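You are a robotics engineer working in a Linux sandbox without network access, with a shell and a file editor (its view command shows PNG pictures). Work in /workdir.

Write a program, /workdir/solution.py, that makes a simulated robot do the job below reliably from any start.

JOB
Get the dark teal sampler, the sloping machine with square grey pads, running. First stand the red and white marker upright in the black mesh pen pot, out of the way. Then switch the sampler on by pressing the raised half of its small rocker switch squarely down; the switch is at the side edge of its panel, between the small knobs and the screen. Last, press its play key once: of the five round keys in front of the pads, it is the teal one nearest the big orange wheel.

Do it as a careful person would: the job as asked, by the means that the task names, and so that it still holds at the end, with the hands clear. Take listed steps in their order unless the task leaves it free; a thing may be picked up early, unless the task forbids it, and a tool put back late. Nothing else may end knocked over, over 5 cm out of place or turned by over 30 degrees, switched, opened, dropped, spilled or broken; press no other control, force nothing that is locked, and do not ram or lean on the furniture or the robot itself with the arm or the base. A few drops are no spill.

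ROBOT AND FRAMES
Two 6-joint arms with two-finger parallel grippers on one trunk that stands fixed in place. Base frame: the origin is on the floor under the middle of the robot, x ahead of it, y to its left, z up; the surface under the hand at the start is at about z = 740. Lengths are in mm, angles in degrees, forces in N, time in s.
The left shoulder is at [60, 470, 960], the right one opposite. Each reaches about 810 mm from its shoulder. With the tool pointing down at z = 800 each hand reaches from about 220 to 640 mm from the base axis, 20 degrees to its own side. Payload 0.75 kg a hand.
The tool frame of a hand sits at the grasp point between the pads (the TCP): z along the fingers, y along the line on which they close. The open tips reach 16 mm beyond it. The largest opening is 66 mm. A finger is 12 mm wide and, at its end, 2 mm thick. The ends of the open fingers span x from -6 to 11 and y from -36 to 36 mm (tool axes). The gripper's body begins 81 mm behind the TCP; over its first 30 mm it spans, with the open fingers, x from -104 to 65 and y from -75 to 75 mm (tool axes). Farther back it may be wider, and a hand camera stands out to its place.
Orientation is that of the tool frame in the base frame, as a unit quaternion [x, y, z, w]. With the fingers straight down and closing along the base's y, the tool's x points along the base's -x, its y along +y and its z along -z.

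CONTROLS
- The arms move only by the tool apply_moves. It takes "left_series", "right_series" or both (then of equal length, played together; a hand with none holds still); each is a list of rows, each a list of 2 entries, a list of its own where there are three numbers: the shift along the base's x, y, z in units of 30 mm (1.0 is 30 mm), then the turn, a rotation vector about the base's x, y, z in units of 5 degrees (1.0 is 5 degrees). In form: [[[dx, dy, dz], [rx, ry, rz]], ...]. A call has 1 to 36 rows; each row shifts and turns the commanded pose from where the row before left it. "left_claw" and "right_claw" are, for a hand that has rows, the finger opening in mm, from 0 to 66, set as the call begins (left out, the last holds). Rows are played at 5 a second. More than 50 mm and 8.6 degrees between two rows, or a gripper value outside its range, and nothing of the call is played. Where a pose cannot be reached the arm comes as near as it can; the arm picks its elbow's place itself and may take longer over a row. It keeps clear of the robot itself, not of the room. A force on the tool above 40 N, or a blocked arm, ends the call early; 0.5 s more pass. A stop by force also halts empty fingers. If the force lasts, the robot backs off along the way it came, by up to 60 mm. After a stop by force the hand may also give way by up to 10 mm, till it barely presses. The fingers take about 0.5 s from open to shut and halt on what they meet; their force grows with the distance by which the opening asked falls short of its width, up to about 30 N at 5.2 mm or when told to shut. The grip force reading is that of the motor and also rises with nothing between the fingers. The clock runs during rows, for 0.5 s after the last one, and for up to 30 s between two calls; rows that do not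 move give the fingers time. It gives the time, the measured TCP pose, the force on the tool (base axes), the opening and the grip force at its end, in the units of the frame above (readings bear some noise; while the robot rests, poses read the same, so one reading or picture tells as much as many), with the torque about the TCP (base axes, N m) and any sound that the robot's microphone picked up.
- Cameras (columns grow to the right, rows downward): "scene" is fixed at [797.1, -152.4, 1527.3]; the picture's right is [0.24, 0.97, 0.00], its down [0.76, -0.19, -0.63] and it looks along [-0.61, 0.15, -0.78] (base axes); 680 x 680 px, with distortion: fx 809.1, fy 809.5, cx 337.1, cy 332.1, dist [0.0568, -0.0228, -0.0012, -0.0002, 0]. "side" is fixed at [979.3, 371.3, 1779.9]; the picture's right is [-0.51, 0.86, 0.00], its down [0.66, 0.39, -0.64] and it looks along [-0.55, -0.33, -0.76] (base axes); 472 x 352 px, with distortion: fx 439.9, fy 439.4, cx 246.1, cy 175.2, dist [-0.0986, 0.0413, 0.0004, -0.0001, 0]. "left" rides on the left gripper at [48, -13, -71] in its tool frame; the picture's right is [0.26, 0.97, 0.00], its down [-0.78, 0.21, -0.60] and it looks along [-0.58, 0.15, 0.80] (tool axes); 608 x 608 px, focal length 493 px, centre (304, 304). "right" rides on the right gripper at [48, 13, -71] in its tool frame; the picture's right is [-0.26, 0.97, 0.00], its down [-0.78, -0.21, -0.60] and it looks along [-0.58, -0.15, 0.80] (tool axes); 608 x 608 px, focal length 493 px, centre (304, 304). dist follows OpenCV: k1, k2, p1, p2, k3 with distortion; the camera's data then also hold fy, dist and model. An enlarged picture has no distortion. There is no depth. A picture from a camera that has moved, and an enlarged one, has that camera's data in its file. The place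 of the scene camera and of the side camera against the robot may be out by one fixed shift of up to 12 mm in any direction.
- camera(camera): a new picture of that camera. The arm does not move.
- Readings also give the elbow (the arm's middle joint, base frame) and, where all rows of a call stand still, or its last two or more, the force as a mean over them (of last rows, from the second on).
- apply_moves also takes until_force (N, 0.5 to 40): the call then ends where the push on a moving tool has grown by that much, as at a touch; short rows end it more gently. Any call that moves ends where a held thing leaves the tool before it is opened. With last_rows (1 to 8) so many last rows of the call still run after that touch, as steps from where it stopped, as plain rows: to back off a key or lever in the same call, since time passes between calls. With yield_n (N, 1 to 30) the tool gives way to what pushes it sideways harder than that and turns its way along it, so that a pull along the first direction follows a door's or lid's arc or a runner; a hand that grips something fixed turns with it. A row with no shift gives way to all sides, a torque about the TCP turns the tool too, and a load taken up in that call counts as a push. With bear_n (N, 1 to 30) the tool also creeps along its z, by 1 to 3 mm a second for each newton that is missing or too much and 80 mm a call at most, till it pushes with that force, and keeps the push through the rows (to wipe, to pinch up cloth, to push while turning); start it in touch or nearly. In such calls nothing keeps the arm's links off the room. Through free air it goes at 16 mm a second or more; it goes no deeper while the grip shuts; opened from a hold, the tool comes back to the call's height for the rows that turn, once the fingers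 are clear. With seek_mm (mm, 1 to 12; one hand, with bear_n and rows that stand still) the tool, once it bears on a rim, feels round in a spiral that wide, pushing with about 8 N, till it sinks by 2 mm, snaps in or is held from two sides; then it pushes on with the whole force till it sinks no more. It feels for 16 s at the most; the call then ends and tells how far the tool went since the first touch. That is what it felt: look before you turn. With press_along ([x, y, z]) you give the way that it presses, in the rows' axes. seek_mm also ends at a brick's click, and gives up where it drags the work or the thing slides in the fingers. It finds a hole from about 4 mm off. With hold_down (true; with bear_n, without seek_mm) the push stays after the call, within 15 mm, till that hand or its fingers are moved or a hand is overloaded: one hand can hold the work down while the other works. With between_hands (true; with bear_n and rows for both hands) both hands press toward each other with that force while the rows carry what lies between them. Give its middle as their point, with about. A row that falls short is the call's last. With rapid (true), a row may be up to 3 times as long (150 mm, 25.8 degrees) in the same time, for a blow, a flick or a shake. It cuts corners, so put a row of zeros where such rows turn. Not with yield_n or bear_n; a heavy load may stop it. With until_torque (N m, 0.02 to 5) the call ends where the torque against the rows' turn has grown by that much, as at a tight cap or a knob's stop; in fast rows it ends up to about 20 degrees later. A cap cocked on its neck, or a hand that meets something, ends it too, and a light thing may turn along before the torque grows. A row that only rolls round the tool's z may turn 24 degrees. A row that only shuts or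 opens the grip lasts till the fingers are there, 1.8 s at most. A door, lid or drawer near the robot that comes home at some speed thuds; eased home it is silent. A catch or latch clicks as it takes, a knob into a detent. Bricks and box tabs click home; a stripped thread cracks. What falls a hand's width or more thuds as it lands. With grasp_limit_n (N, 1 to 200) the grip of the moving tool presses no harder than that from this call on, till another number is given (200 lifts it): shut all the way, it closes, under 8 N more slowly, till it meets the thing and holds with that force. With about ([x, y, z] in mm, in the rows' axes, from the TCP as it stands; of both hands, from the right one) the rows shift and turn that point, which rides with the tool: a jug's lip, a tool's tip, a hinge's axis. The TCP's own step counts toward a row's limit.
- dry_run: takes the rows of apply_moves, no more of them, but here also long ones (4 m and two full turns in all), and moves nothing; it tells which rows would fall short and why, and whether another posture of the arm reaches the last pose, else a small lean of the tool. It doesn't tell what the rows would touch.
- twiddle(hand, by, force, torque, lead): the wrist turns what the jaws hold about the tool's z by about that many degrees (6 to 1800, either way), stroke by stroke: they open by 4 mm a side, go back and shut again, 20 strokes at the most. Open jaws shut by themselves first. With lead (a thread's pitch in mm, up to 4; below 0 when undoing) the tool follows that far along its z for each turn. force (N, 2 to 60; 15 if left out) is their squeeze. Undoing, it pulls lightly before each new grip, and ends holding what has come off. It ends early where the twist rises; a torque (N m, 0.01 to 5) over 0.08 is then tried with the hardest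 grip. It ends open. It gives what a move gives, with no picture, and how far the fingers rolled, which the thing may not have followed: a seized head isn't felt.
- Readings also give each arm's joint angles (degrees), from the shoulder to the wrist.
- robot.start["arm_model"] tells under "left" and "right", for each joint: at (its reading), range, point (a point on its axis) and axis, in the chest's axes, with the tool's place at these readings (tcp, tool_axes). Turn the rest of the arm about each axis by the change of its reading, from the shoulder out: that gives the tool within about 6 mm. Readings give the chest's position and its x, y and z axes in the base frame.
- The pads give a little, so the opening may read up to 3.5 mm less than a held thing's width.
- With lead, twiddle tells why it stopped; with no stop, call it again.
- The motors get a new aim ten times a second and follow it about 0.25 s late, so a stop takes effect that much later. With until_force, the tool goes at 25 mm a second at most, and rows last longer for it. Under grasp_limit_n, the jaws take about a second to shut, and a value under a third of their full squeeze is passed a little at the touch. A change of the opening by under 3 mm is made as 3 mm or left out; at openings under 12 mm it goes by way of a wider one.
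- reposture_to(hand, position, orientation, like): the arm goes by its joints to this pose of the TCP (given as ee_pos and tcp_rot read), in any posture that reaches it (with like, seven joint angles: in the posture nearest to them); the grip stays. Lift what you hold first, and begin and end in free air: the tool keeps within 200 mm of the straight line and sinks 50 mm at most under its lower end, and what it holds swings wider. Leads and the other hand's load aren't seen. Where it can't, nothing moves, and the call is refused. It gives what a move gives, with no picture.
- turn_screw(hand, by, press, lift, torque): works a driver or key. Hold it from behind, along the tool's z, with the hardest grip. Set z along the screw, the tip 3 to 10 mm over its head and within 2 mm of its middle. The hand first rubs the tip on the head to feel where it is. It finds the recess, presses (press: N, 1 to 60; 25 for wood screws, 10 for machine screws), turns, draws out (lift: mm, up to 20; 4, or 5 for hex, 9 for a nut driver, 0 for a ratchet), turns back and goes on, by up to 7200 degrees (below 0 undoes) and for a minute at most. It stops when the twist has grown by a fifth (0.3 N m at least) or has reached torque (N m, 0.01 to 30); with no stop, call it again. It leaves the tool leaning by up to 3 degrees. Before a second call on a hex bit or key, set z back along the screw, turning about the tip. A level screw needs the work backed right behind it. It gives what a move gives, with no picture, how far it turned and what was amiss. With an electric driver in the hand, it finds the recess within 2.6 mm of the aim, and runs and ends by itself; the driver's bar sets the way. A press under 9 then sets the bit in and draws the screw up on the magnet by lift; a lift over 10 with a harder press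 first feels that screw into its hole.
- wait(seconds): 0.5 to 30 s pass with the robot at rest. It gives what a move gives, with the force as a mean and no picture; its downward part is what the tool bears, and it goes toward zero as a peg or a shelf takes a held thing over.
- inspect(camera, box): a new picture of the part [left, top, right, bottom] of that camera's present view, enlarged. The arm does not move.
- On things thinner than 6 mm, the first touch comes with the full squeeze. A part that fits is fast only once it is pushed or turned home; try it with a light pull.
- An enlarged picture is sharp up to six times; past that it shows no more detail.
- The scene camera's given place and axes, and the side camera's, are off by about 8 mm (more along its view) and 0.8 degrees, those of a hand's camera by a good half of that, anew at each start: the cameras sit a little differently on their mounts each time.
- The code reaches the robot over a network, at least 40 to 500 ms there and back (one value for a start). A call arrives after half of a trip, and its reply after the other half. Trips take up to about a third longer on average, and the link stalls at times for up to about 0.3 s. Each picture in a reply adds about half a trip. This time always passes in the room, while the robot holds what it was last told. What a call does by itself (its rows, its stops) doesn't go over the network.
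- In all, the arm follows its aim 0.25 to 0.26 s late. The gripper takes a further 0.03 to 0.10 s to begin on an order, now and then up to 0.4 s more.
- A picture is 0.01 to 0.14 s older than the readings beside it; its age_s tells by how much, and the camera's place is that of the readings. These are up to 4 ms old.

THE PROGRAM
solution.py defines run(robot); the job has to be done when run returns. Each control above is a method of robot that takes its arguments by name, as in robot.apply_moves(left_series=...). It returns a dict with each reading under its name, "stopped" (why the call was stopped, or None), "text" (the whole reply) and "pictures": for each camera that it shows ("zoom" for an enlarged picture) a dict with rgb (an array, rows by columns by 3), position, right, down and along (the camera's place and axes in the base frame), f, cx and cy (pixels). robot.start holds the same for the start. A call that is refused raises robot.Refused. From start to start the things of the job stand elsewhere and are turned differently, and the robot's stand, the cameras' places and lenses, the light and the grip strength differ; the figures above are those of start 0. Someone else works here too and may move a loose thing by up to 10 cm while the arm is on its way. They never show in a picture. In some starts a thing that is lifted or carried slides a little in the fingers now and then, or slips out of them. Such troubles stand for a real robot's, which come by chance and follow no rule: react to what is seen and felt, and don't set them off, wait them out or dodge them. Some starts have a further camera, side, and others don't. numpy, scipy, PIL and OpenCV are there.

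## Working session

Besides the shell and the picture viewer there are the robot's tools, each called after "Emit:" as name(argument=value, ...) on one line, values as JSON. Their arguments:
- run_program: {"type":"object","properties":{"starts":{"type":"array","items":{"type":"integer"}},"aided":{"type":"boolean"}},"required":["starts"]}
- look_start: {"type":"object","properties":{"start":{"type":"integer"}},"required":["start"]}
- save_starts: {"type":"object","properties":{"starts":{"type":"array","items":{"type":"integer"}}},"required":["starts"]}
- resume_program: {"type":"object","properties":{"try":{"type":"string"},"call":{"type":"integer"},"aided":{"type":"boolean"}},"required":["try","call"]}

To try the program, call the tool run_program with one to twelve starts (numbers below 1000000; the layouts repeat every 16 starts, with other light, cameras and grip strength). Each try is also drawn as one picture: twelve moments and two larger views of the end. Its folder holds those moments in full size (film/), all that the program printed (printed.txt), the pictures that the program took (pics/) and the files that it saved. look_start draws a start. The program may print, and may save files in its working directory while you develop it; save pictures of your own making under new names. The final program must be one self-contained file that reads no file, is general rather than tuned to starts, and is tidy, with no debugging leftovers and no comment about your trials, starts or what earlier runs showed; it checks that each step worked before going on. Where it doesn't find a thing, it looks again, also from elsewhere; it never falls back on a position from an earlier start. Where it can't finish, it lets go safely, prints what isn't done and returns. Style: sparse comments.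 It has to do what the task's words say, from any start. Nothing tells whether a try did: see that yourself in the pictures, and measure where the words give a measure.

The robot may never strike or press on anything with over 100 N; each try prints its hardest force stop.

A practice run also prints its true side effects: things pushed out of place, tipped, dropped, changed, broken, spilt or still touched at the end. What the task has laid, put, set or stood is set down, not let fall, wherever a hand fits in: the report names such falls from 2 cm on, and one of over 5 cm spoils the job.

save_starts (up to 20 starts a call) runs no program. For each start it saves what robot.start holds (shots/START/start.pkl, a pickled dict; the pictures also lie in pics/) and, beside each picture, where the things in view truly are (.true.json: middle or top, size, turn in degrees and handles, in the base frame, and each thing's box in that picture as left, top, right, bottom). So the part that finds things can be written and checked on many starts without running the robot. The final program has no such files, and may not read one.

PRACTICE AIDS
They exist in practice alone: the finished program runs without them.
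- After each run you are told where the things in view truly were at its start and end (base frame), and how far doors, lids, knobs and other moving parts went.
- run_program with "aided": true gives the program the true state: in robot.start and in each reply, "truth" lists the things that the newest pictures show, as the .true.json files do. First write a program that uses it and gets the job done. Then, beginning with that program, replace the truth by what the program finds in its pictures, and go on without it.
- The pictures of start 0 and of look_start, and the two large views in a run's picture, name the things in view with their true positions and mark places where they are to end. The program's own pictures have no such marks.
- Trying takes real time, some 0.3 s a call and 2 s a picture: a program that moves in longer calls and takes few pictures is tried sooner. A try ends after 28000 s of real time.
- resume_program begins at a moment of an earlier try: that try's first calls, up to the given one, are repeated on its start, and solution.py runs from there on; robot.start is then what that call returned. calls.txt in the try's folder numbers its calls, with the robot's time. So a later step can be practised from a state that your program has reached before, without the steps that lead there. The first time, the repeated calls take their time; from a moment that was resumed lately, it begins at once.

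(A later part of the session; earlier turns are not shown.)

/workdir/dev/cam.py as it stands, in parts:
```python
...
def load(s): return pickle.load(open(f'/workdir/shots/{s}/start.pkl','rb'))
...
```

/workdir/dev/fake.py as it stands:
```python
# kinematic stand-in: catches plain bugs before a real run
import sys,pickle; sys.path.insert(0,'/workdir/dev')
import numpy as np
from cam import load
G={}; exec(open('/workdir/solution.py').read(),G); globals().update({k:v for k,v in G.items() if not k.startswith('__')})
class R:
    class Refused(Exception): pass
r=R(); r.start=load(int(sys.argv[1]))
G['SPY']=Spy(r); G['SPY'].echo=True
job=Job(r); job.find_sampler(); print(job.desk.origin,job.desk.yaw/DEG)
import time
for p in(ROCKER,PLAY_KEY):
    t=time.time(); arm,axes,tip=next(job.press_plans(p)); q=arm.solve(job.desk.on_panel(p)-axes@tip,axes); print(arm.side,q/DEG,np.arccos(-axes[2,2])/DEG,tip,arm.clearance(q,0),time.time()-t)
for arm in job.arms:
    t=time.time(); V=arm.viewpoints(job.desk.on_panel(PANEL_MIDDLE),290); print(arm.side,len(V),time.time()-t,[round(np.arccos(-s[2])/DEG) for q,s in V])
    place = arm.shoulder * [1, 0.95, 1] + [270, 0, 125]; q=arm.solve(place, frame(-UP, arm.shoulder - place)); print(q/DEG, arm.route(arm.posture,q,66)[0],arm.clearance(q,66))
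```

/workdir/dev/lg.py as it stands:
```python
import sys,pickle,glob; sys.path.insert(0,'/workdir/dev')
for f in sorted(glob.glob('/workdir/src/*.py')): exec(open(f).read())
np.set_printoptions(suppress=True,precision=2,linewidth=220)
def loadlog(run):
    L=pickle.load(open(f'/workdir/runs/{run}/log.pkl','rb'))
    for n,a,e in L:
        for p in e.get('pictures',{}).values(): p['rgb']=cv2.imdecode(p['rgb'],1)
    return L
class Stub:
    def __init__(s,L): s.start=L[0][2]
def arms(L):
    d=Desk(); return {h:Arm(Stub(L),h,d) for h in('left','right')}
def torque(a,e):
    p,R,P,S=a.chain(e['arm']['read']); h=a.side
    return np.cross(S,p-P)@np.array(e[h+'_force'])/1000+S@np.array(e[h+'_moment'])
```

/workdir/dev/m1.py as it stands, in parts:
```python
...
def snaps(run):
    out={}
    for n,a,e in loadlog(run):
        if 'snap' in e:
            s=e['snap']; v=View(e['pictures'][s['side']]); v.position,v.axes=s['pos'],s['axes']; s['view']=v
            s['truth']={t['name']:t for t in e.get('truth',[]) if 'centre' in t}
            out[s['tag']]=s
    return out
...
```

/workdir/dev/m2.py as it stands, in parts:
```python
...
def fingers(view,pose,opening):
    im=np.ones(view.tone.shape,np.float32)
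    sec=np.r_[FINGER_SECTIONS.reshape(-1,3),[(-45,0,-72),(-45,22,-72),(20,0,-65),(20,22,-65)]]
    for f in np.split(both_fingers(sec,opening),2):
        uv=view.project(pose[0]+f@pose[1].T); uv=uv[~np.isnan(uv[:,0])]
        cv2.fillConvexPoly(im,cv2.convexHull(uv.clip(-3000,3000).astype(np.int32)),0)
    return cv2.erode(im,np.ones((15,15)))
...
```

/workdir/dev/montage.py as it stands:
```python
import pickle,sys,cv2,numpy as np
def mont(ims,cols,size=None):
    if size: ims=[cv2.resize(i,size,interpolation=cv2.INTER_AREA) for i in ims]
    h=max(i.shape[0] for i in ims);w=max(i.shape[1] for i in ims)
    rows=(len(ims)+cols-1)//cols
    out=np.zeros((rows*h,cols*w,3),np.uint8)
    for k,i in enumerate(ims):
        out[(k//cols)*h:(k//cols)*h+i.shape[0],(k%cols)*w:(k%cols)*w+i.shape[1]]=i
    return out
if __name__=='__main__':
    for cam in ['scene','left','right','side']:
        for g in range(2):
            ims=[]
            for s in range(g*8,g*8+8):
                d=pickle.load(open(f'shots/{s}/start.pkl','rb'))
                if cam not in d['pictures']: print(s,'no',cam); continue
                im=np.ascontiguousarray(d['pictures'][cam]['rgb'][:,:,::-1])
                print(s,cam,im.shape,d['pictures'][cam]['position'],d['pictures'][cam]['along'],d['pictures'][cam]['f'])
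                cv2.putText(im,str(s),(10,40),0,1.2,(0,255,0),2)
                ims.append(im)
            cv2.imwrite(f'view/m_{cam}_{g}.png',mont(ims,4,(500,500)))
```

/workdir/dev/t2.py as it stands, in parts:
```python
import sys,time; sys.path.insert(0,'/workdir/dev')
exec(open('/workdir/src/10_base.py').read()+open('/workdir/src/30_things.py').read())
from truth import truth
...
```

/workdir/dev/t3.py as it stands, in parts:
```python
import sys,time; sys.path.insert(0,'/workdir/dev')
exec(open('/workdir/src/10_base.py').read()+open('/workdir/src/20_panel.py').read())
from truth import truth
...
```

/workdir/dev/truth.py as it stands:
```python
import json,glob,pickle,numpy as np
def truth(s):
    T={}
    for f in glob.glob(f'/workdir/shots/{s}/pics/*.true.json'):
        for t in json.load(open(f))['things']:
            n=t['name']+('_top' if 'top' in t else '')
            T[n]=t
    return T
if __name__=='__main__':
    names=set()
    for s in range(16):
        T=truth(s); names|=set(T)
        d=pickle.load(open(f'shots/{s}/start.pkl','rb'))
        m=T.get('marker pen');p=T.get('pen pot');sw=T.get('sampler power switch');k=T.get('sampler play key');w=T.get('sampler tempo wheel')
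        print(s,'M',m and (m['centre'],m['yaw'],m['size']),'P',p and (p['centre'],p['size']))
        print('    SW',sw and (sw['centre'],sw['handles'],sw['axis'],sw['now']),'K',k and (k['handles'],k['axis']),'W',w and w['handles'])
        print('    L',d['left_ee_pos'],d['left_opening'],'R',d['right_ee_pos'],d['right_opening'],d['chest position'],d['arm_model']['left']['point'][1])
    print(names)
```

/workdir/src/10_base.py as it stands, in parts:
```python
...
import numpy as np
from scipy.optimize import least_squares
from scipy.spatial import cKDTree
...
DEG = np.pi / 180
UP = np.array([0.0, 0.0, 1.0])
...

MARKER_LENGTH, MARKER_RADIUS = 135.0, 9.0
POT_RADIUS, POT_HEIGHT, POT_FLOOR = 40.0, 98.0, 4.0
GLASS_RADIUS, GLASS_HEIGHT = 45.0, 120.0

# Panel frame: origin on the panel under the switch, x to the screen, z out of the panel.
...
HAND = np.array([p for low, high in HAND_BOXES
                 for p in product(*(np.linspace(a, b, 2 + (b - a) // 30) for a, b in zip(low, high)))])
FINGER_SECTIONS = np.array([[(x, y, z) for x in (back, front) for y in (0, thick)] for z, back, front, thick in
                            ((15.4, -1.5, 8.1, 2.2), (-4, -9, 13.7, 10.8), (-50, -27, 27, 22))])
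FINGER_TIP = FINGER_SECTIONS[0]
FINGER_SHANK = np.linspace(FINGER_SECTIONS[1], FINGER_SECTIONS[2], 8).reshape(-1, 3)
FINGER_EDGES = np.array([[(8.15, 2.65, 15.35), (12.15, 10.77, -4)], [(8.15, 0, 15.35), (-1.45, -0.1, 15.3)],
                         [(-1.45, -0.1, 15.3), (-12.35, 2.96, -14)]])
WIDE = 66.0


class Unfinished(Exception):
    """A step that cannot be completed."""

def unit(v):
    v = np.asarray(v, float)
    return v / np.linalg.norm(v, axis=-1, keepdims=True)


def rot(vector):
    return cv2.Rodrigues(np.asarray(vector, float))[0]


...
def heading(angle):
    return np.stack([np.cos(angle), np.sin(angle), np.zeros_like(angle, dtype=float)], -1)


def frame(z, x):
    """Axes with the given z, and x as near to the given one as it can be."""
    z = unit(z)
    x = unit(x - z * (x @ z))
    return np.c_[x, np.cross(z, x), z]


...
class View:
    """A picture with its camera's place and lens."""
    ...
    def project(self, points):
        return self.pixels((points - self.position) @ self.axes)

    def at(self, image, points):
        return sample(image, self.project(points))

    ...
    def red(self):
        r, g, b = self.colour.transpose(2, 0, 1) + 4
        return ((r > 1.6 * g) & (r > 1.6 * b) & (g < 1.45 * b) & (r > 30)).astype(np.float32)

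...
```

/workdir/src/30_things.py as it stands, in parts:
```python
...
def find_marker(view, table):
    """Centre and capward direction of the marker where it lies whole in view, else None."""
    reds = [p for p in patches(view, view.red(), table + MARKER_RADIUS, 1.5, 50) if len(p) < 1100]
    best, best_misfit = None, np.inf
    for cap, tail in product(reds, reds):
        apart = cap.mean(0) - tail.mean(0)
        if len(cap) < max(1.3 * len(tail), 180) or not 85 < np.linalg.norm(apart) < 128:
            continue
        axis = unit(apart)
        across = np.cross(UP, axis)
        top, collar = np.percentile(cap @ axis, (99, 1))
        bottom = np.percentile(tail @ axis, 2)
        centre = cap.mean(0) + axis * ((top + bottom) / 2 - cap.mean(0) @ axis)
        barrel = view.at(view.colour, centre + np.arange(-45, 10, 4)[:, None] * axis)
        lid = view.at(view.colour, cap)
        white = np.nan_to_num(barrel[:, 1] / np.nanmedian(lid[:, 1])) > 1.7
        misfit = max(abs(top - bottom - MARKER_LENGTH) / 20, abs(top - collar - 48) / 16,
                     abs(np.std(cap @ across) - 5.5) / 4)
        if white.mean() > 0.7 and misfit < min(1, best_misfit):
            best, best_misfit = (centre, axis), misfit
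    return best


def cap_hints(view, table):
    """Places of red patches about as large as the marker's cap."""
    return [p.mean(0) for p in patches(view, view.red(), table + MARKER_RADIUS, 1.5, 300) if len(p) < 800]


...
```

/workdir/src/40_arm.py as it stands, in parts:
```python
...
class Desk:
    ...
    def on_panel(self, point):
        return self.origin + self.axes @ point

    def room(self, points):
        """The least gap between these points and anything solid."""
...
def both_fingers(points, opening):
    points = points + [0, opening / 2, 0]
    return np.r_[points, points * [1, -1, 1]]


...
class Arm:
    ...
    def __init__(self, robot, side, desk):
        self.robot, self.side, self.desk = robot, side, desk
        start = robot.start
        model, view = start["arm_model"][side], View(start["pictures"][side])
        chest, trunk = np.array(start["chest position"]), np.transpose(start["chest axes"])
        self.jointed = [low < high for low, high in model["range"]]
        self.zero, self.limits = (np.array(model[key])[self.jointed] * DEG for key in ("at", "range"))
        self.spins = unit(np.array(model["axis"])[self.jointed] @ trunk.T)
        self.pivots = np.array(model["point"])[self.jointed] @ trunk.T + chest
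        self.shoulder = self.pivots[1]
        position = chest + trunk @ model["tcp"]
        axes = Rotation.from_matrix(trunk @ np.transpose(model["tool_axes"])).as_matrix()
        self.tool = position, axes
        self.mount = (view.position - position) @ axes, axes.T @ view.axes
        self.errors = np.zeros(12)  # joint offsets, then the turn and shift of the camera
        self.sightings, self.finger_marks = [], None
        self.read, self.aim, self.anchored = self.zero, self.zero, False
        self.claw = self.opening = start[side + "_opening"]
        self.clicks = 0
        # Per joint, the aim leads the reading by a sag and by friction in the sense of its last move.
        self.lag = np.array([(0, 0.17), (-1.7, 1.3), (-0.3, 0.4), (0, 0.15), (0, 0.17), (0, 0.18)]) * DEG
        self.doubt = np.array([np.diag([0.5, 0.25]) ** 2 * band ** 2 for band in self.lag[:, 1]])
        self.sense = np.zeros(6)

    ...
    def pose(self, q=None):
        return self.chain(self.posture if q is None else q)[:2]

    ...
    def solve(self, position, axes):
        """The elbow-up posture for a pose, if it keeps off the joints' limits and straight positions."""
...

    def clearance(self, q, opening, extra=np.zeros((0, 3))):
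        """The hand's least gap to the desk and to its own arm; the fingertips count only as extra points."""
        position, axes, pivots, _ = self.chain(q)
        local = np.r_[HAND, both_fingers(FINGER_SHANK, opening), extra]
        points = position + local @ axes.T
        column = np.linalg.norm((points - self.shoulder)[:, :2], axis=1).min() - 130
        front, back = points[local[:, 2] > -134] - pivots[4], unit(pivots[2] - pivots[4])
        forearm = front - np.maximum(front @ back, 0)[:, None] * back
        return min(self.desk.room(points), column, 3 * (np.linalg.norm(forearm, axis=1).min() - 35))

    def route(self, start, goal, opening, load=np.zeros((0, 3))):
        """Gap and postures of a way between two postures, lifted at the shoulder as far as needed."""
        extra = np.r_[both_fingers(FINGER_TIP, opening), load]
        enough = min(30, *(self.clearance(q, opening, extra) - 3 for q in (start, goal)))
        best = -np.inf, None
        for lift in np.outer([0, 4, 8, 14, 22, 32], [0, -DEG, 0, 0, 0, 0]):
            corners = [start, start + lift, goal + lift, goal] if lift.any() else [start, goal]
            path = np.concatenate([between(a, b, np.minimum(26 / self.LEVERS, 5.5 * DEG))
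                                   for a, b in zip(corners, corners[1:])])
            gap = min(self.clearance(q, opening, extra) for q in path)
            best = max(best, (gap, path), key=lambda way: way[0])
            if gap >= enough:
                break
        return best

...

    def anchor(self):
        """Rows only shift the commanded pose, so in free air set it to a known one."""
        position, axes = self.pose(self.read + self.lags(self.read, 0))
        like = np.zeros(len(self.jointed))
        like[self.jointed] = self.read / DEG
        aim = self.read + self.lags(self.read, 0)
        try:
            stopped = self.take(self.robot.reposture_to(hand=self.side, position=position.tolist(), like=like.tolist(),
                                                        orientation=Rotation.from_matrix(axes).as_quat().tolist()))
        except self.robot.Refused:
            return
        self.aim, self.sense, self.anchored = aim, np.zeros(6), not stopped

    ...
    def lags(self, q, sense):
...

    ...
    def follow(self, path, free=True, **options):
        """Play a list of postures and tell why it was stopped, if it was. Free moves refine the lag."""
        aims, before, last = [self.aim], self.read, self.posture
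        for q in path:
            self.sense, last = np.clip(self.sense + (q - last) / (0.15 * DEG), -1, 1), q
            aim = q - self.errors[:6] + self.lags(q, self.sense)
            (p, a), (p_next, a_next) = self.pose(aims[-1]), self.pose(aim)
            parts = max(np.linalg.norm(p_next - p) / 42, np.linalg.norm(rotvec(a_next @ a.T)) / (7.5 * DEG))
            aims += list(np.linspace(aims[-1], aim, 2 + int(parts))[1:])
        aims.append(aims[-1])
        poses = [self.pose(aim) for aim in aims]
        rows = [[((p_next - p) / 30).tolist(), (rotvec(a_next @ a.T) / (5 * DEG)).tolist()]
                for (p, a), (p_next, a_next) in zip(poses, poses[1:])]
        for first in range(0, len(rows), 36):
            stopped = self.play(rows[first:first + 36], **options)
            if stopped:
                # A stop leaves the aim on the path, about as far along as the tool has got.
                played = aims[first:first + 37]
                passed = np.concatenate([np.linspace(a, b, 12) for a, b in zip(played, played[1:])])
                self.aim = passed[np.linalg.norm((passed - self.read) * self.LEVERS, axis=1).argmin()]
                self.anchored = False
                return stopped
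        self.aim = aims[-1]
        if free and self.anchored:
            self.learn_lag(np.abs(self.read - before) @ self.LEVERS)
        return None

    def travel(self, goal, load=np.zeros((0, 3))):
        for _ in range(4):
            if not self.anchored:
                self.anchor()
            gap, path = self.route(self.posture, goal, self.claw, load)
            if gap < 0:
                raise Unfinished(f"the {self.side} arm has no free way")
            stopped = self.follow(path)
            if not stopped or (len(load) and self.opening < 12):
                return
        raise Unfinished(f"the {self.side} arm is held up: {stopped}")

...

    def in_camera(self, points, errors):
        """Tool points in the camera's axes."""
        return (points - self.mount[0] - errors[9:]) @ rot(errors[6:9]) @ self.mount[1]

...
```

View /workdir/view/a.png

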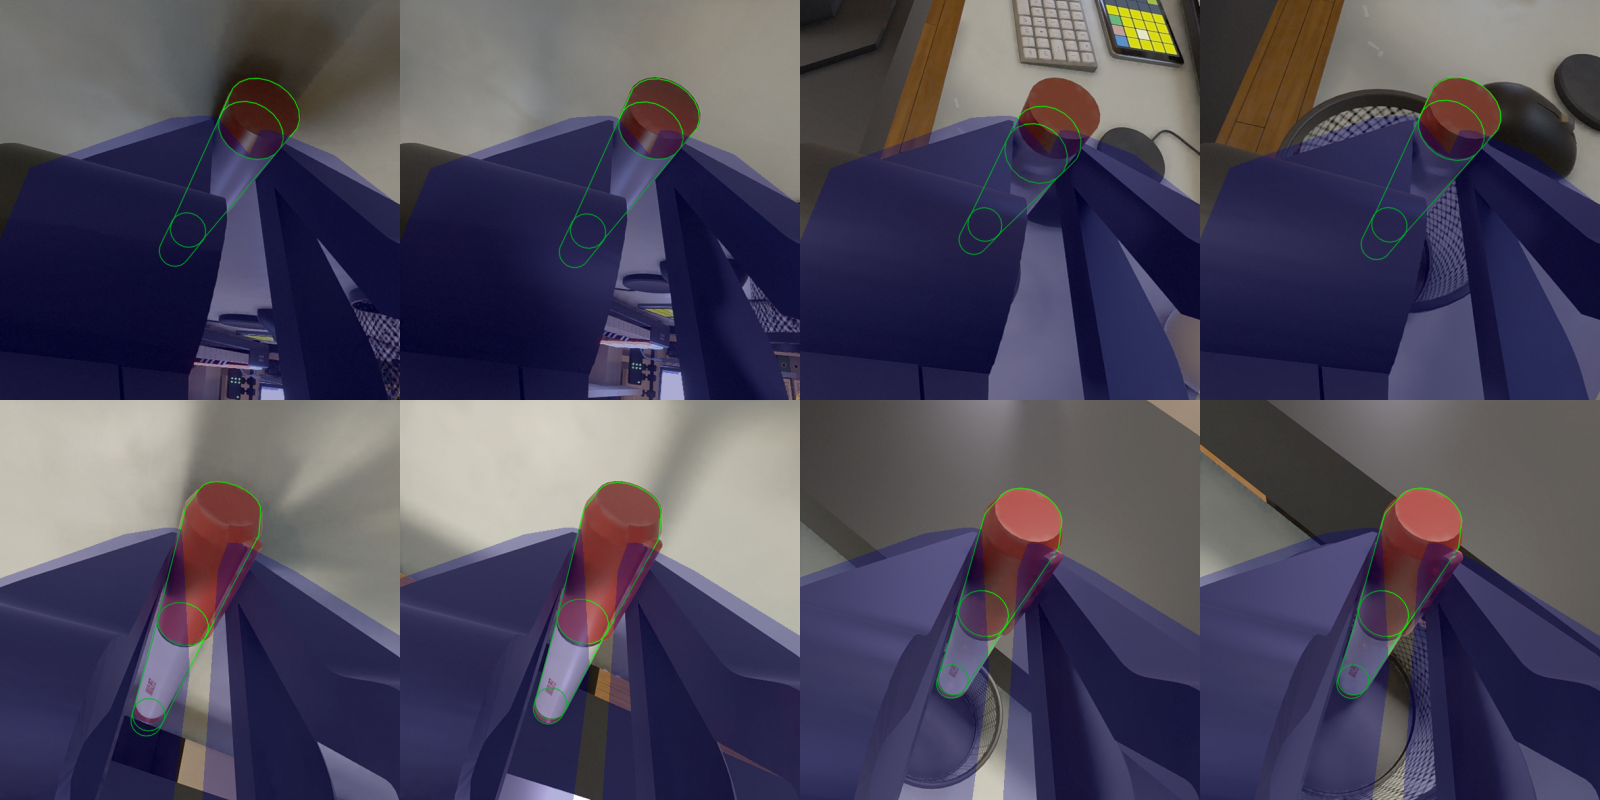

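```bash
cd /workdir && cat > /tmp/r.py <<'EOF'
import sys; sys.path.insert(0,'/workdir/dev')
from m1 import *
D=snaps('021_start1')
for t in('lifted','over','down','back'):
    v=D[t]['view']; print(t,v.colour[160,400],v.colour[215,370],'wood',v.colour[100,170],'table',v.colour[300,580],v.colour[20,300],v.red().sum())
from cam import load
from truth import truth
for s in list(range(32)):
    d=load(s); T=truth(s); m=T['marker pen']; c=np.array(m['centre']); a=heading(m['yaw']*DEG); o=[]
    for n,p in d['pictures'].items():
        v=View(p); uv=v.project(c+45*a)
        if not np.isfinite(uv).all() or uv.min()<30 or uv[0]>v.tone.shape[1]-30 or uv[1]>v.tone.shape[0]-30: continue
        x,y=uv.astype(int); w=v.colour[y-28:y+28,x-28:x+28].reshape(-1,3)+4; k=w[:,0]/w[:,1:].mean(1); best=w[np.argsort(-k)[:25]]; r,g,b=np.median(best,0); t=np.percentile(v.colour.reshape(-1,3),80,axis=0)+4
        if r/g>1.5: o.append('%s r%.0f r/g %.1f g/b %.2f (w %.2f %.2f)'%(n[:2],r,r/g,g/b,t[0]/t[1],t[1]/t[2]))
    print(s,' | '.join(o))
EOF
python3 /tmp/r.py
```

```text
lifted [56.81 21.39 18.59] [66.43 52.6  61.37] wood [101.9  101.75  99.94] table [36.47 34.26 31.6 ] [89.52 88.21 83.73] 10434.0
over [79.51 31.61 20.2 ] [36.66 13.46 10.11] wood [72.09 42.39 16.96] table [44.78 40.31 39.25] [140.48 136.19 123.73] 7379.0
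down [84.34 31.31 22.81] [36.92  9.77  7.92] wood [66.49 39.28 14.67] table [37.43 33.9  34.58] [122.58 118.63 108.94] 11477.0
back [32.43 26.61 21.3 ] [67.62 65.05 58.98] wood [66.48 37.35  9.39] table [8.57 7.06 6.2 ] [120.82 116.78 106.99] 4472.0
0 sc r99 r/g 2.7 g/b 1.05 (w 1.05 1.13) | si r89 r/g 2.4 g/b 0.99 (w 1.00 1.09)
1 sc r76 r/g 3.3 g/b 1.13 (w 1.05 1.11) | le r102 r/g 3.4 g/b 1.18 (w 1.05 1.11) | si r73 r/g 2.9 g/b 1.08 (w 1.12 1.13)
2 sc r90 r/g 3.0 g/b 1.14 (w 1.06 1.16) | si r112 r/g 2.5 g/b 1.12 (w 1.09 1.18)
3 sc r93 r/g 3.0 g/b 1.10 (w 1.02 1.08) | si r101 r/g 2.7 g/b 1.09 (w 1.02 1.08)
4 sc r116 r/g 3.0 g/b 1.11 (w 1.06 1.06) | si r104 r/g 2.5 g/b 1.02 (w 1.08 1.09)
5 sc r104 r/g 2.6 g/b 1.10 (w 0.99 1.10) | si r104 r/g 2.3 g/b 1.06 (w 1.02 1.09)
6 sc r77 r/g 3.2 g/b 1.11 (w 1.02 1.08) | si r92 r/g 2.2 g/b 1.01 (w 1.01 1.07)
7 sc r81 r/g 2.5 g/b 1.11 (w 0.97 1.13) | le r99 r/g 3.3 g/b 1.22 (w 1.04 1.16) | si r105 r/g 2.6 g/b 1.24 (w 1.10 1.19)
8 sc r113 r/g 2.9 g/b 1.12 (w 1.07 1.16) | si r92 r/g 2.8 g/b 1.04 (w 1.05 1.15)
9 sc r101 r/g 3.8 g/b 1.19 (w 1.08 1.16) | si r101 r/g 2.3 g/b 1.08 (w 1.03 1.13)
10 sc r121 r/g 3.1 g/b 1.13 (w 1.09 1.13) | si r98 r/g 2.8 g/b 1.17 (w 1.12 1.16)
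11 sc r104 r/g 2.9 g/b 1.09 (w 1.02 1.08) | le r120 r/g 3.5 g/b 1.15 (w 1.03 1.10) | si r117 r/g 2.7 g/b 1.11 (w 1.03 1.12)
12 sc r67 r/g 3.1 g/b 1.09 (w 1.04 1.14) | si r92 r/g 3.0 g/b 1.15 (w 1.04 1.15)
13 sc r96 r/g 3.4 g/b 1.21 (w 1.06 1.18) | le r98 r/g 3.3 g/b 1.20 (w 1.05 1.15) | si r87 r/g 2.9 g/b 1.20 (w 1.08 1.17)
14 sc r74 r/g 3.0 g/b 1.10 (w 1.01 1.12) | si r80 r/g 2.5 g/b 1.13 (w 1.01 1.12)
15 sc r79 r/g 3.6 g/b 1.10 (w 1.05 1.13) | le r109 r/g 3.5 g/b 1.17 (w 1.06 1.09) | si r84 r/g 2.0 g/b 1.02 (w 1.01 1.06)
16 sc r128 r/g 3.3 g/b 1.22 (w 1.10 1.17) | si r111 r/g 2.9 g/b 1.08 (w 1.03 1.17)
17 sc r76 r/g 3.3 g/b 1.12 (w 1.04 1.08) | le r103 r/g 3.3 g/b 1.12 (w 1.02 1.07) | si r76 r/g 2.8 g/b 1.08 (w 1.03 1.09)
18 sc r93 r/g 3.0 g/b 1.14 (w 1.02 1.16) | si r110 r/g 2.3 g/b 1.14 (w 1.03 1.17)
19 sc r102 r/g 3.1 g/b 1.08 (w 1.02 1.07) | si r91 r/g 2.1 g/b 1.05 (w 1.01 1.08)
20 sc r82 r/g 3.2 g/b 1.14 (w 1.03 1.10) | le r101 r/g 3.1 g/b 1.16 (w 1.03 1.11) | si r105 r/g 2.4 g/b 1.10 (w 1.10 1.09)
21 sc r123 r/g 3.0 g/b 1.10 (w 1.04 1.09) | si r98 r/g 2.6 g/b 1.07 (w 1.04 1.12)
22 sc r110 r/g 2.7 g/b 1.04 (w 1.04 1.06) | si r88 r/g 3.0 g/b 1.09 (w 1.06 1.12)
23 sc r79 r/g 3.3 g/b 1.16 (w 1.02 1.10) | le r107 r/g 3.1 g/b 1.13 (w 0.98 1.07) | si r64 r/g 1.6 g/b 2.15 (w 1.10 1.14)
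24 sc r103 r/g 3.3 g/b 1.06 (w 1.06 1.12) | si r104 r/g 2.5 g/b 1.12 (w 1.04 1.13)
25 sc r123 r/g 3.0 g/b 1.25 (w 1.11 1.21) | si r82 r/g 2.8 g/b 1.16 (w 1.03 1.16)
26 sc r92 r/g 3.0 g/b 1.23 (w 1.08 1.18) | le r109 r/g 3.3 g/b 1.19 (w 1.05 1.17) | si r93 r/g 2.6 g/b 1.23 (w 1.08 1.19)
27 sc r105 r/g 3.0 g/b 1.11 (w 1.04 1.12) | si r87 r/g 2.7 g/b 1.17 (w 1.06 1.17)
28 sc r76 r/g 3.4 g/b 1.10 (w 1.03 1.08) | le r95 r/g 3.5 g/b 1.15 (w 1.05 1.11) | si r91 r/g 2.9 g/b 1.09 (w 1.06 1.11)
29 sc r100 r/g 3.2 g/b 1.13 (w 1.03 1.11) | ri r68 r/g 3.8 g/b 1.19 (w 1.04 1.13) | le r86 r/g 3.3 g/b 1.14 (w 1.01 1.09) | si r76 r/g 2.6 g/b 1.13 (w 1.06 1.14)
30 sc r89 r/g 3.1 g/b 1.14 (w 1.02 1.14) | si r66 r/g 2.8 g/b 1.11 (w 1.02 1.15)
31 sc r77 r/g 2.9 g/b 1.07 (w 0.97 1.10) | le r101 r/g 3.5 g/b 1.17 (w 1.05 1.10) | si r99 r/g 2.8 g/b 1.10 (w 1.00 1.11)
```

```bash
cd /workdir && python3 - <<'EOF'
import re
def sub(path, old, new):
    s=open(path).read(); assert s.count(old)==1,(path,old,s.count(old)); open(path,'w').write(s.replace(old,new))
B='src/10_base.py'
sub(B,"from scipy.optimize import least_squares","from scipy.optimize import least_squares, minimize")
sub(B,"((r > 1.6 * g) & (r > 1.6 * b) & (g < 1.45 * b) & (r > 30))","((r > 1.6 * g) & (r > 1.6 * b) & (g - b < 0.31 * (r - b)) & (r > 24))")
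sub(B,"MARKER_LENGTH, MARKER_RADIUS = 135.0, 9.0\n","""MARKER_LENGTH, MARKER_RADIUS = 135.0, 9.0
# Red tail, white barrel and red cap, each as places along the marker with their radii
MARKER_PARTS = [((-67.5, 8.2), (-59.5, 8.2)), ((-59.5, 8.2), (21.5, 8.2)), ((21.5, 8.5), (62, 8.9), (67.5, 7))]
""")
sub(B,"WIDE = 66.0\n","WIDE, AJAR = 66.0, 42.0\nNO_POINTS = np.zeros((0, 3))\n")
T='src/30_things.py'
sub(T,'"""Centre and capward direction of the marker where it lies whole in view, else None."""','"""Tail end and cap end of the marker where it lies whole in view, else None."""')
sub(T,"best, best_misfit = (centre, axis), misfit","best, best_misfit = centre + np.outer([-0.5, 0.5], MARKER_LENGTH * axis), misfit")
sub(T,"def cap_hints(view, table):",'''def fill_hull(image, uv, value):
    uv = uv[np.isfinite(uv[:, 0])].clip(-3000, 3000)
    if len(uv):
        cv2.fillConvexPoly(image, cv2.convexHull((16 * uv).astype(np.int32)), value, shift=4)


def draw_marker(view, ends):
    """Where the red parts of a marker with these ends would show."""
    centre, axis = ends.mean(0), unit(ends[1] - ends[0])
    ring = heading(np.arange(20) * np.pi / 10) @ frame(axis, view.position - centre).T
    image = np.zeros(view.tone.shape, np.uint8)
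    for i in (0, 1, 2) if (view.position - centre) @ axis > 0 else (2, 1, 0):
        fill_hull(image, view.project(np.concatenate([centre + s * axis + r * ring for s, r in MARKER_PARTS[i]])), int(i != 1))
    return image


def fit_marker(view, ends, backed, fingers):
    """The ends fitted to the picture, and how well they match it, from 0 to 1.

    The marker can hardly move in the direction in which it is backed, and the fingers may hide it.
    """
    axis = unit(ends[1] - ends[0])
    ways = np.array([axis, unit(np.cross(backed, axis)), backed])
    moves = np.array([np.outer(share, ways[i]) for share, i in
                      (((1, 1), 0), ((1, 0), 1), ((0, 1), 1), ((1, 0), 2), ((0, 1), 2))])
    near = cv2.dilate(draw_marker(view, ends), np.ones((121, 121), np.uint8))
    red, shown = view.red().astype(np.uint8) & near, np.ones_like(near)
    for finger in fingers:
        fill_hull(shown, view.project(finger), 0)
    shown = cv2.erode(shown, np.ones((15, 15), np.uint8)) | red
    total = cv2.countNonZero(red) + 200

    def moved(x):
        new = ends + np.tensordot(x, moves, 1)
        return new.mean(0) + np.outer([-0.5, 0.5], MARKER_LENGTH * unit(new[1] - new[0]))

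    def match(x):
        drawn = draw_marker(view, moved(x))
        return 2 * cv2.countNonZero(drawn & red) / (cv2.countNonZero(drawn & shown) + total)

    x = np.zeros(5)
    for size in (4, 2):
        simplex = x + size * np.r_[np.zeros((1, 5)), np.diag([1, 1, 1, 0.4, 0.4])]
        x = minimize(lambda x: ((x / [90, 180, 180, 25, 25]) ** 2).sum() - match(x), x, method="Nelder-Mead",
                     options=dict(initial_simplex=simplex, xatol=0.2, fatol=0.001)).x
    return moved(x), match(x)


def cap_hints(view, table):''')
open(T,'a').write('''

def stands_in_pot(views, pot):
    """Whether all views agree on a red end at the marker's height over the pot."""
    spots = pot + np.array([(x, y, 0) for x, y in product(range(-60, 61, 2), repeat=2) if np.hypot(x, y) < 60])
    reds = [view.red() for view in views]
    areas = [4 * np.all([view.at(red, spots + height * UP) > 0.5 for view, red in zip(views, reds)], 0).sum()
             for height in POT_FLOOR + MARKER_LENGTH - np.arange(3, 20, 4)]
    return max(areas) > 90
''')
A='src/40_arm.py'
sub(A,'        self.claw = self.opening = start[side + "_opening"]\n','        self.claw, self.opening, self.load = WIDE, start[side + "_opening"], NO_POINTS\n')
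sub(A,"def clearance(self, q, opening, extra=np.zeros((0, 3))):","def clearance(self, q, opening, extra=NO_POINTS):")
sub(A,'''    def route(self, start, goal, opening, load=np.zeros((0, 3))):
        """Gap and postures of a way between two postures, lifted at the shoulder as far as needed."""
        extra = np.r_[both_fingers(FINGER_TIP, opening), load]
        enough = min(30, *(self.clearance(q, opening, extra) - 3 for q in (start, goal)))
''','''    def gap(self, q):
        """The clearance with the fingertips and with what they hold."""
        return self.clearance(q, self.claw, np.r_[both_fingers(FINGER_TIP, self.claw), self.load])

    def route(self, start, goal):
        """Gap and postures of a way between two postures, lifted at the shoulder as far as needed."""
        enough = min(30, self.gap(start) - 3, self.gap(goal) - 3)
''')
sub(A,"gap = min(self.clearance(q, opening, extra) for q in path)","gap = min(map(self.gap, path))")
sub(A,'''        position, axes = self.pose(self.read + self.lags(self.read, 0))
        like = np.zeros(len(self.jointed))
        like[self.jointed] = self.read / DEG
        aim = self.read + self.lags(self.read, 0)
''','''        aim, like = self.read + self.lags(self.read, 0), np.zeros(len(self.jointed))
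        like[self.jointed] = self.read / DEG
        position, axes = self.pose(aim)
''')
sub(A,'''    def travel(self, goal, load=np.zeros((0, 3))):
        for _ in range(4):
            if not self.anchored:
                self.anchor()
            gap, path = self.route(self.posture, goal, self.claw, load)
            if gap < 0:
                raise Unfinished(f"the {self.side} arm has no free way")
            stopped = self.follow(path)
            if not stopped or (len(load) and self.opening < 12):
                return
''','''    def travel(self, goal):
        for _ in range(4):
            if not self.anchored:
                self.anchor()
            gap, path = self.route(self.posture, goal)
            if gap < min(0, self.gap(self.posture) - 3):
                raise Unfinished(f"the {self.side} arm has no free way")
            stopped = self.follow(path)
            if not stopped:
                return
''')
sub(A,'''                self.anchored = False
                return stopped
        self.aim = aims[-1]
''','''                self.anchored = False
                self.check_hold()
                return stopped
        self.aim = aims[-1]
        self.check_hold()
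''')
sub(A,'''    def anchor(self):''','''    def check_hold(self):
        if len(self.load) and self.opening < 11:
            self.load = NO_POINTS
            raise Lost

    def anchor(self):''')
sub(A,'''    def in_camera(self, points, errors):''','''    def fingers(self):
        """The corners of each finger and of its carriage in the base frame."""
        position, axes = self.pose()
        corners = np.r_[FINGER_SECTIONS.reshape(-1, 3), CARRIAGE]
        return np.split(position + both_fingers(corners, self.opening) @ axes.T, 2)

    def in_camera(self, points, errors):''')
sub(B,"FINGER_TIP = FINGER_SECTIONS[0]\n","CARRIAGE = np.array([(x, y, z) for x, z in ((-45, -72), (20, -65)) for y in (0, 22)])\nFINGER_TIP = FINGER_SECTIONS[0]\n")
sub(B,'''def unit(v):''','''class Lost(Exception):
    """The marker is not where it was: moved on the desk, or slipped from the fingers."""


def unit(v):''')
EOF
cat > src/45_plans.py <<'EOF'


# ---------------------------------------------------------------- plans

def hand_gap(arm, q):
    position, axes = arm.pose(q)
    return arm.desk.room(position + HAND @ axes.T)


def grasps(ends, from_end):
    """Cost, position and axes of grasps near either end, the fingers slanting along the marker."""
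    tips = both_fingers(FINGER_TIP, 2 * MARKER_RADIUS) - [3, 0, 0]
    found = []
    for top, slant, lean in product((1, 0), (28, 21, 14, 7, 0), (0, 7, -7, 14, -14, 21, -21)):
        down = unit((ends[1 - top] - ends[top]) * [1, 1, 0])
        axes = rot(down * lean * DEG) @ frame(np.sin(slant * DEG) * down - np.cos(slant * DEG) * UP, -down)
        depth = (MARKER_RADIUS - 1 + (tips @ axes[2]).min()) / axes[2, 2]
        cost = 0.4 * (28 - slant) + 0.06 * lean ** 2 + 15 * (1 - top)
        found.append((cost, ends[top] + from_end * down - axes @ [3, 0, depth], axes))
    return sorted(found, key=lambda grasp: grasp[0])


def reach_cost(arm, position, axes):
    """How awkward it is to go down to a grasp; infinite where it cannot be done."""
    postures = [arm.solve(position - back * axes[:, 2], axes) for back in (0, 60)]
    if any(q is None or arm.clearance(q, AJAR) < 3 for q in postures):
        return np.inf
    gap = min(hand_gap(arm, q) for q in postures)
    return 2 * max(22 - gap, 0) + 20 * max(0.6 - postures[0][4], 0) if gap > 6 else np.inf


def stand_plan(arm, held, near=None):
    """Cost, position and axes that put the held marker's foot on the middle of the pot's floor.

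    The marker leans away from the hand as far as is needed to keep the hand off the desk.
    """
    top, foot = sorted(held, key=np.linalg.norm)
    down = unit(foot - top)
    lean = np.clip(26 * DEG - np.arctan2(down[2], -down[0]), 0, 15 * DEG)
    best = np.inf, None, None
    for ahead in heading(np.arange(0, 360, 10) * DEG):
        across = np.cross(UP, ahead)
        axes = rot(across * lean) @ frame(-UP, across) @ frame(down, np.array([0.0, -1, 0])).T
        position = arm.desk.pot + POT_FLOOR * UP - axes @ foot
        postures = [arm.solve(position + shift, axes) for shift in (0, 125 * UP, 20 * UP - 60 * axes[:, 2])]
        if any(q is None or arm.clearance(q, AJAR, both_fingers(FINGER_TIP, AJAR)) < 2 for q in postures):
            continue
        cost = max(30 - min(hand_gap(arm, q) for q in postures), 0)
        cost += sum(3 * abs(q[3]) + 20 * max(0.7 - q[4], 0) + 20 * max(0.9 - q[2], 0) for q in postures[:2])
        cost += 0 if near is None else 20 * np.abs(postures[1] - near).max()
        best = min(best, (cost, position, axes), key=lambda plan: plan[0])
    return best


def pick_plan(arm, ends):
    """Cost, position and axes of the best grasp from which the marker can be stood in the pot."""
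    best, standing = (np.inf, None, None), {}
    for cost, position, axes in grasps(ends, 24):
        if cost >= best[0]:
            break
        cost += reach_cost(arm, position, axes)
        if cost < best[0]:
            held = (ends - position) @ axes
            slant = round(abs(held[1, 2] - held[0, 2]) / 5)
            standing[slant] = standing.get(slant) or stand_plan(arm, held)
            best = min(best, (cost + standing[slant][0], position, axes), key=lambda plan: plan[0])
    return best


def touching_point(axes, normal, finger):
    """The point of one open finger's tip that meets a surface first."""
    middle = (FINGER_TIP.mean(0) + [0, WIDE / 2, 0]) * [1, finger, 1]
    return middle + np.clip(-normal @ axes / 0.25, -1, 1) * [4.8, 1.1, 0]


def press_plan(arm, point, styles):
    """Cost, tool axes and touching point for a press with one open finger, the other standing clear."""
    normal, target = arm.desk.axes[:, 2], arm.desk.on_panel(point)
    best = np.inf, None, None
    for (cost, tilt, lean), swing, finger in product(styles, (0, 15, -15, 30, -30, 45, -45), (1, -1)):
        cost += 0.05 * abs(swing)
        if cost >= best[0]:
            continue
        out = rot(swing * DEG * UP) @ unit((target - arm.shoulder) * [1, 1, 0])
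        axes = frame(rot(np.cross(out, UP) * tilt * DEG) @ -normal, -out) @ rot([finger * lean * DEG, 0, 0])
        tip = touching_point(axes, normal, finger)
        postures = [arm.solve(target + height * normal - axes @ tip, axes) for height in (-3, 50)]
        if all(q is not None for q in postures):
            gap = arm.clearance(postures[0], WIDE, (FINGER_TIP + [0, WIDE / 2, 0]) * [1, -finger, 1])
            if gap > 3:
                best = min(best, (cost + 1.5 * max(10 - gap, 0), axes, tip), key=lambda plan: plan[0])
    return best
EOF
cat /tmp/f.py | head -30; cat dev/e1.py; grep -h "press plan" runs/01[0-9]*/notes.txt | sort | uniq | head
```

```text
exec(open('/workdir/dev/fake.py').read().split('import time')[0]); import time
d=job.desk
for sw,yaw in(((568,17),25),((618,17),25),((568,-33),25),((618,-33),25),((618,67),25),((484,-389),-20),((568,67),25)):
  d.set_sampler(np.array([*sw,818.]),yaw*DEG)
  for p,arms in((ROCKER,job.arms[:1]),(ROCKER,job.arms[1:]),(PLAY_KEY,job.arms)):
    t=time.time()
    try: arm,axes,op,tip=job.press_plan(p,arms)
    except Unfinished: print(sw,'none'); continue
    q=arm.solve(d.on_panel(p-3*UP)-axes@tip,axes); z=axes[:,2]@d.axes
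    print(sw,arm.side,(q/DEG).round(),'tilt %.0f az %.0f'%(np.arccos(-z[2])/DEG,np.arctan2(z[1],z[0])/DEG),op,tip,'%.1f %.1fs'%(arm.clearance(q,op),time.time()-t))


def run(robot):
    job = Job(robot)
    job.find_sampler()
    for name in job.fixed:
        job.desk.glasses += find_glasses(View(robot.start['pictures'][name]), 740)
    say('glasses', job.desk.glasses)
    for point, depth in ((ROCKER, 7), (PLAY_KEY, 7)):
        arm = job.press(point, depth)
        say('clicks', arm.clicks); print(arm.side, 'clicks', arm.clicks)
        for k in range(1 + 2 * (point is PLAY_KEY)):
            v = arm.look_at(job.desk.on_panel(np.array([-10., -150, 15])), 330)
    for a in job.arms: a.park()
#1 t=0 press plan left tilt 24 az -24 66.0 [  7.7 -33.6  15.4]
#1 t=0 press plan left tilt 27 az -29 66.0 [  8.1 -33.6  15.4]
#15 t=39 press plan left tilt 18 az -45 66.0 [  5.7 -33.5  15.4]
#16 t=37 press plan left tilt 24 az -25 66.0 [  7.8 -33.6  15.4]
#23 t=55 press plan right tilt 0 az 10 0.0 [ 3.3 -0.  15.4]
#23 t=60 press plan right tilt 0 az -172 0.0 [ 3.3 -0.  15.4]
#37 t=110 press plan right tilt 0 az 11 0.0 [ 3.3 -0.  15.4]
#37 t=97 press plan right tilt 0 az -16 0.0 [ 3.3 -0.  15.4]
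```

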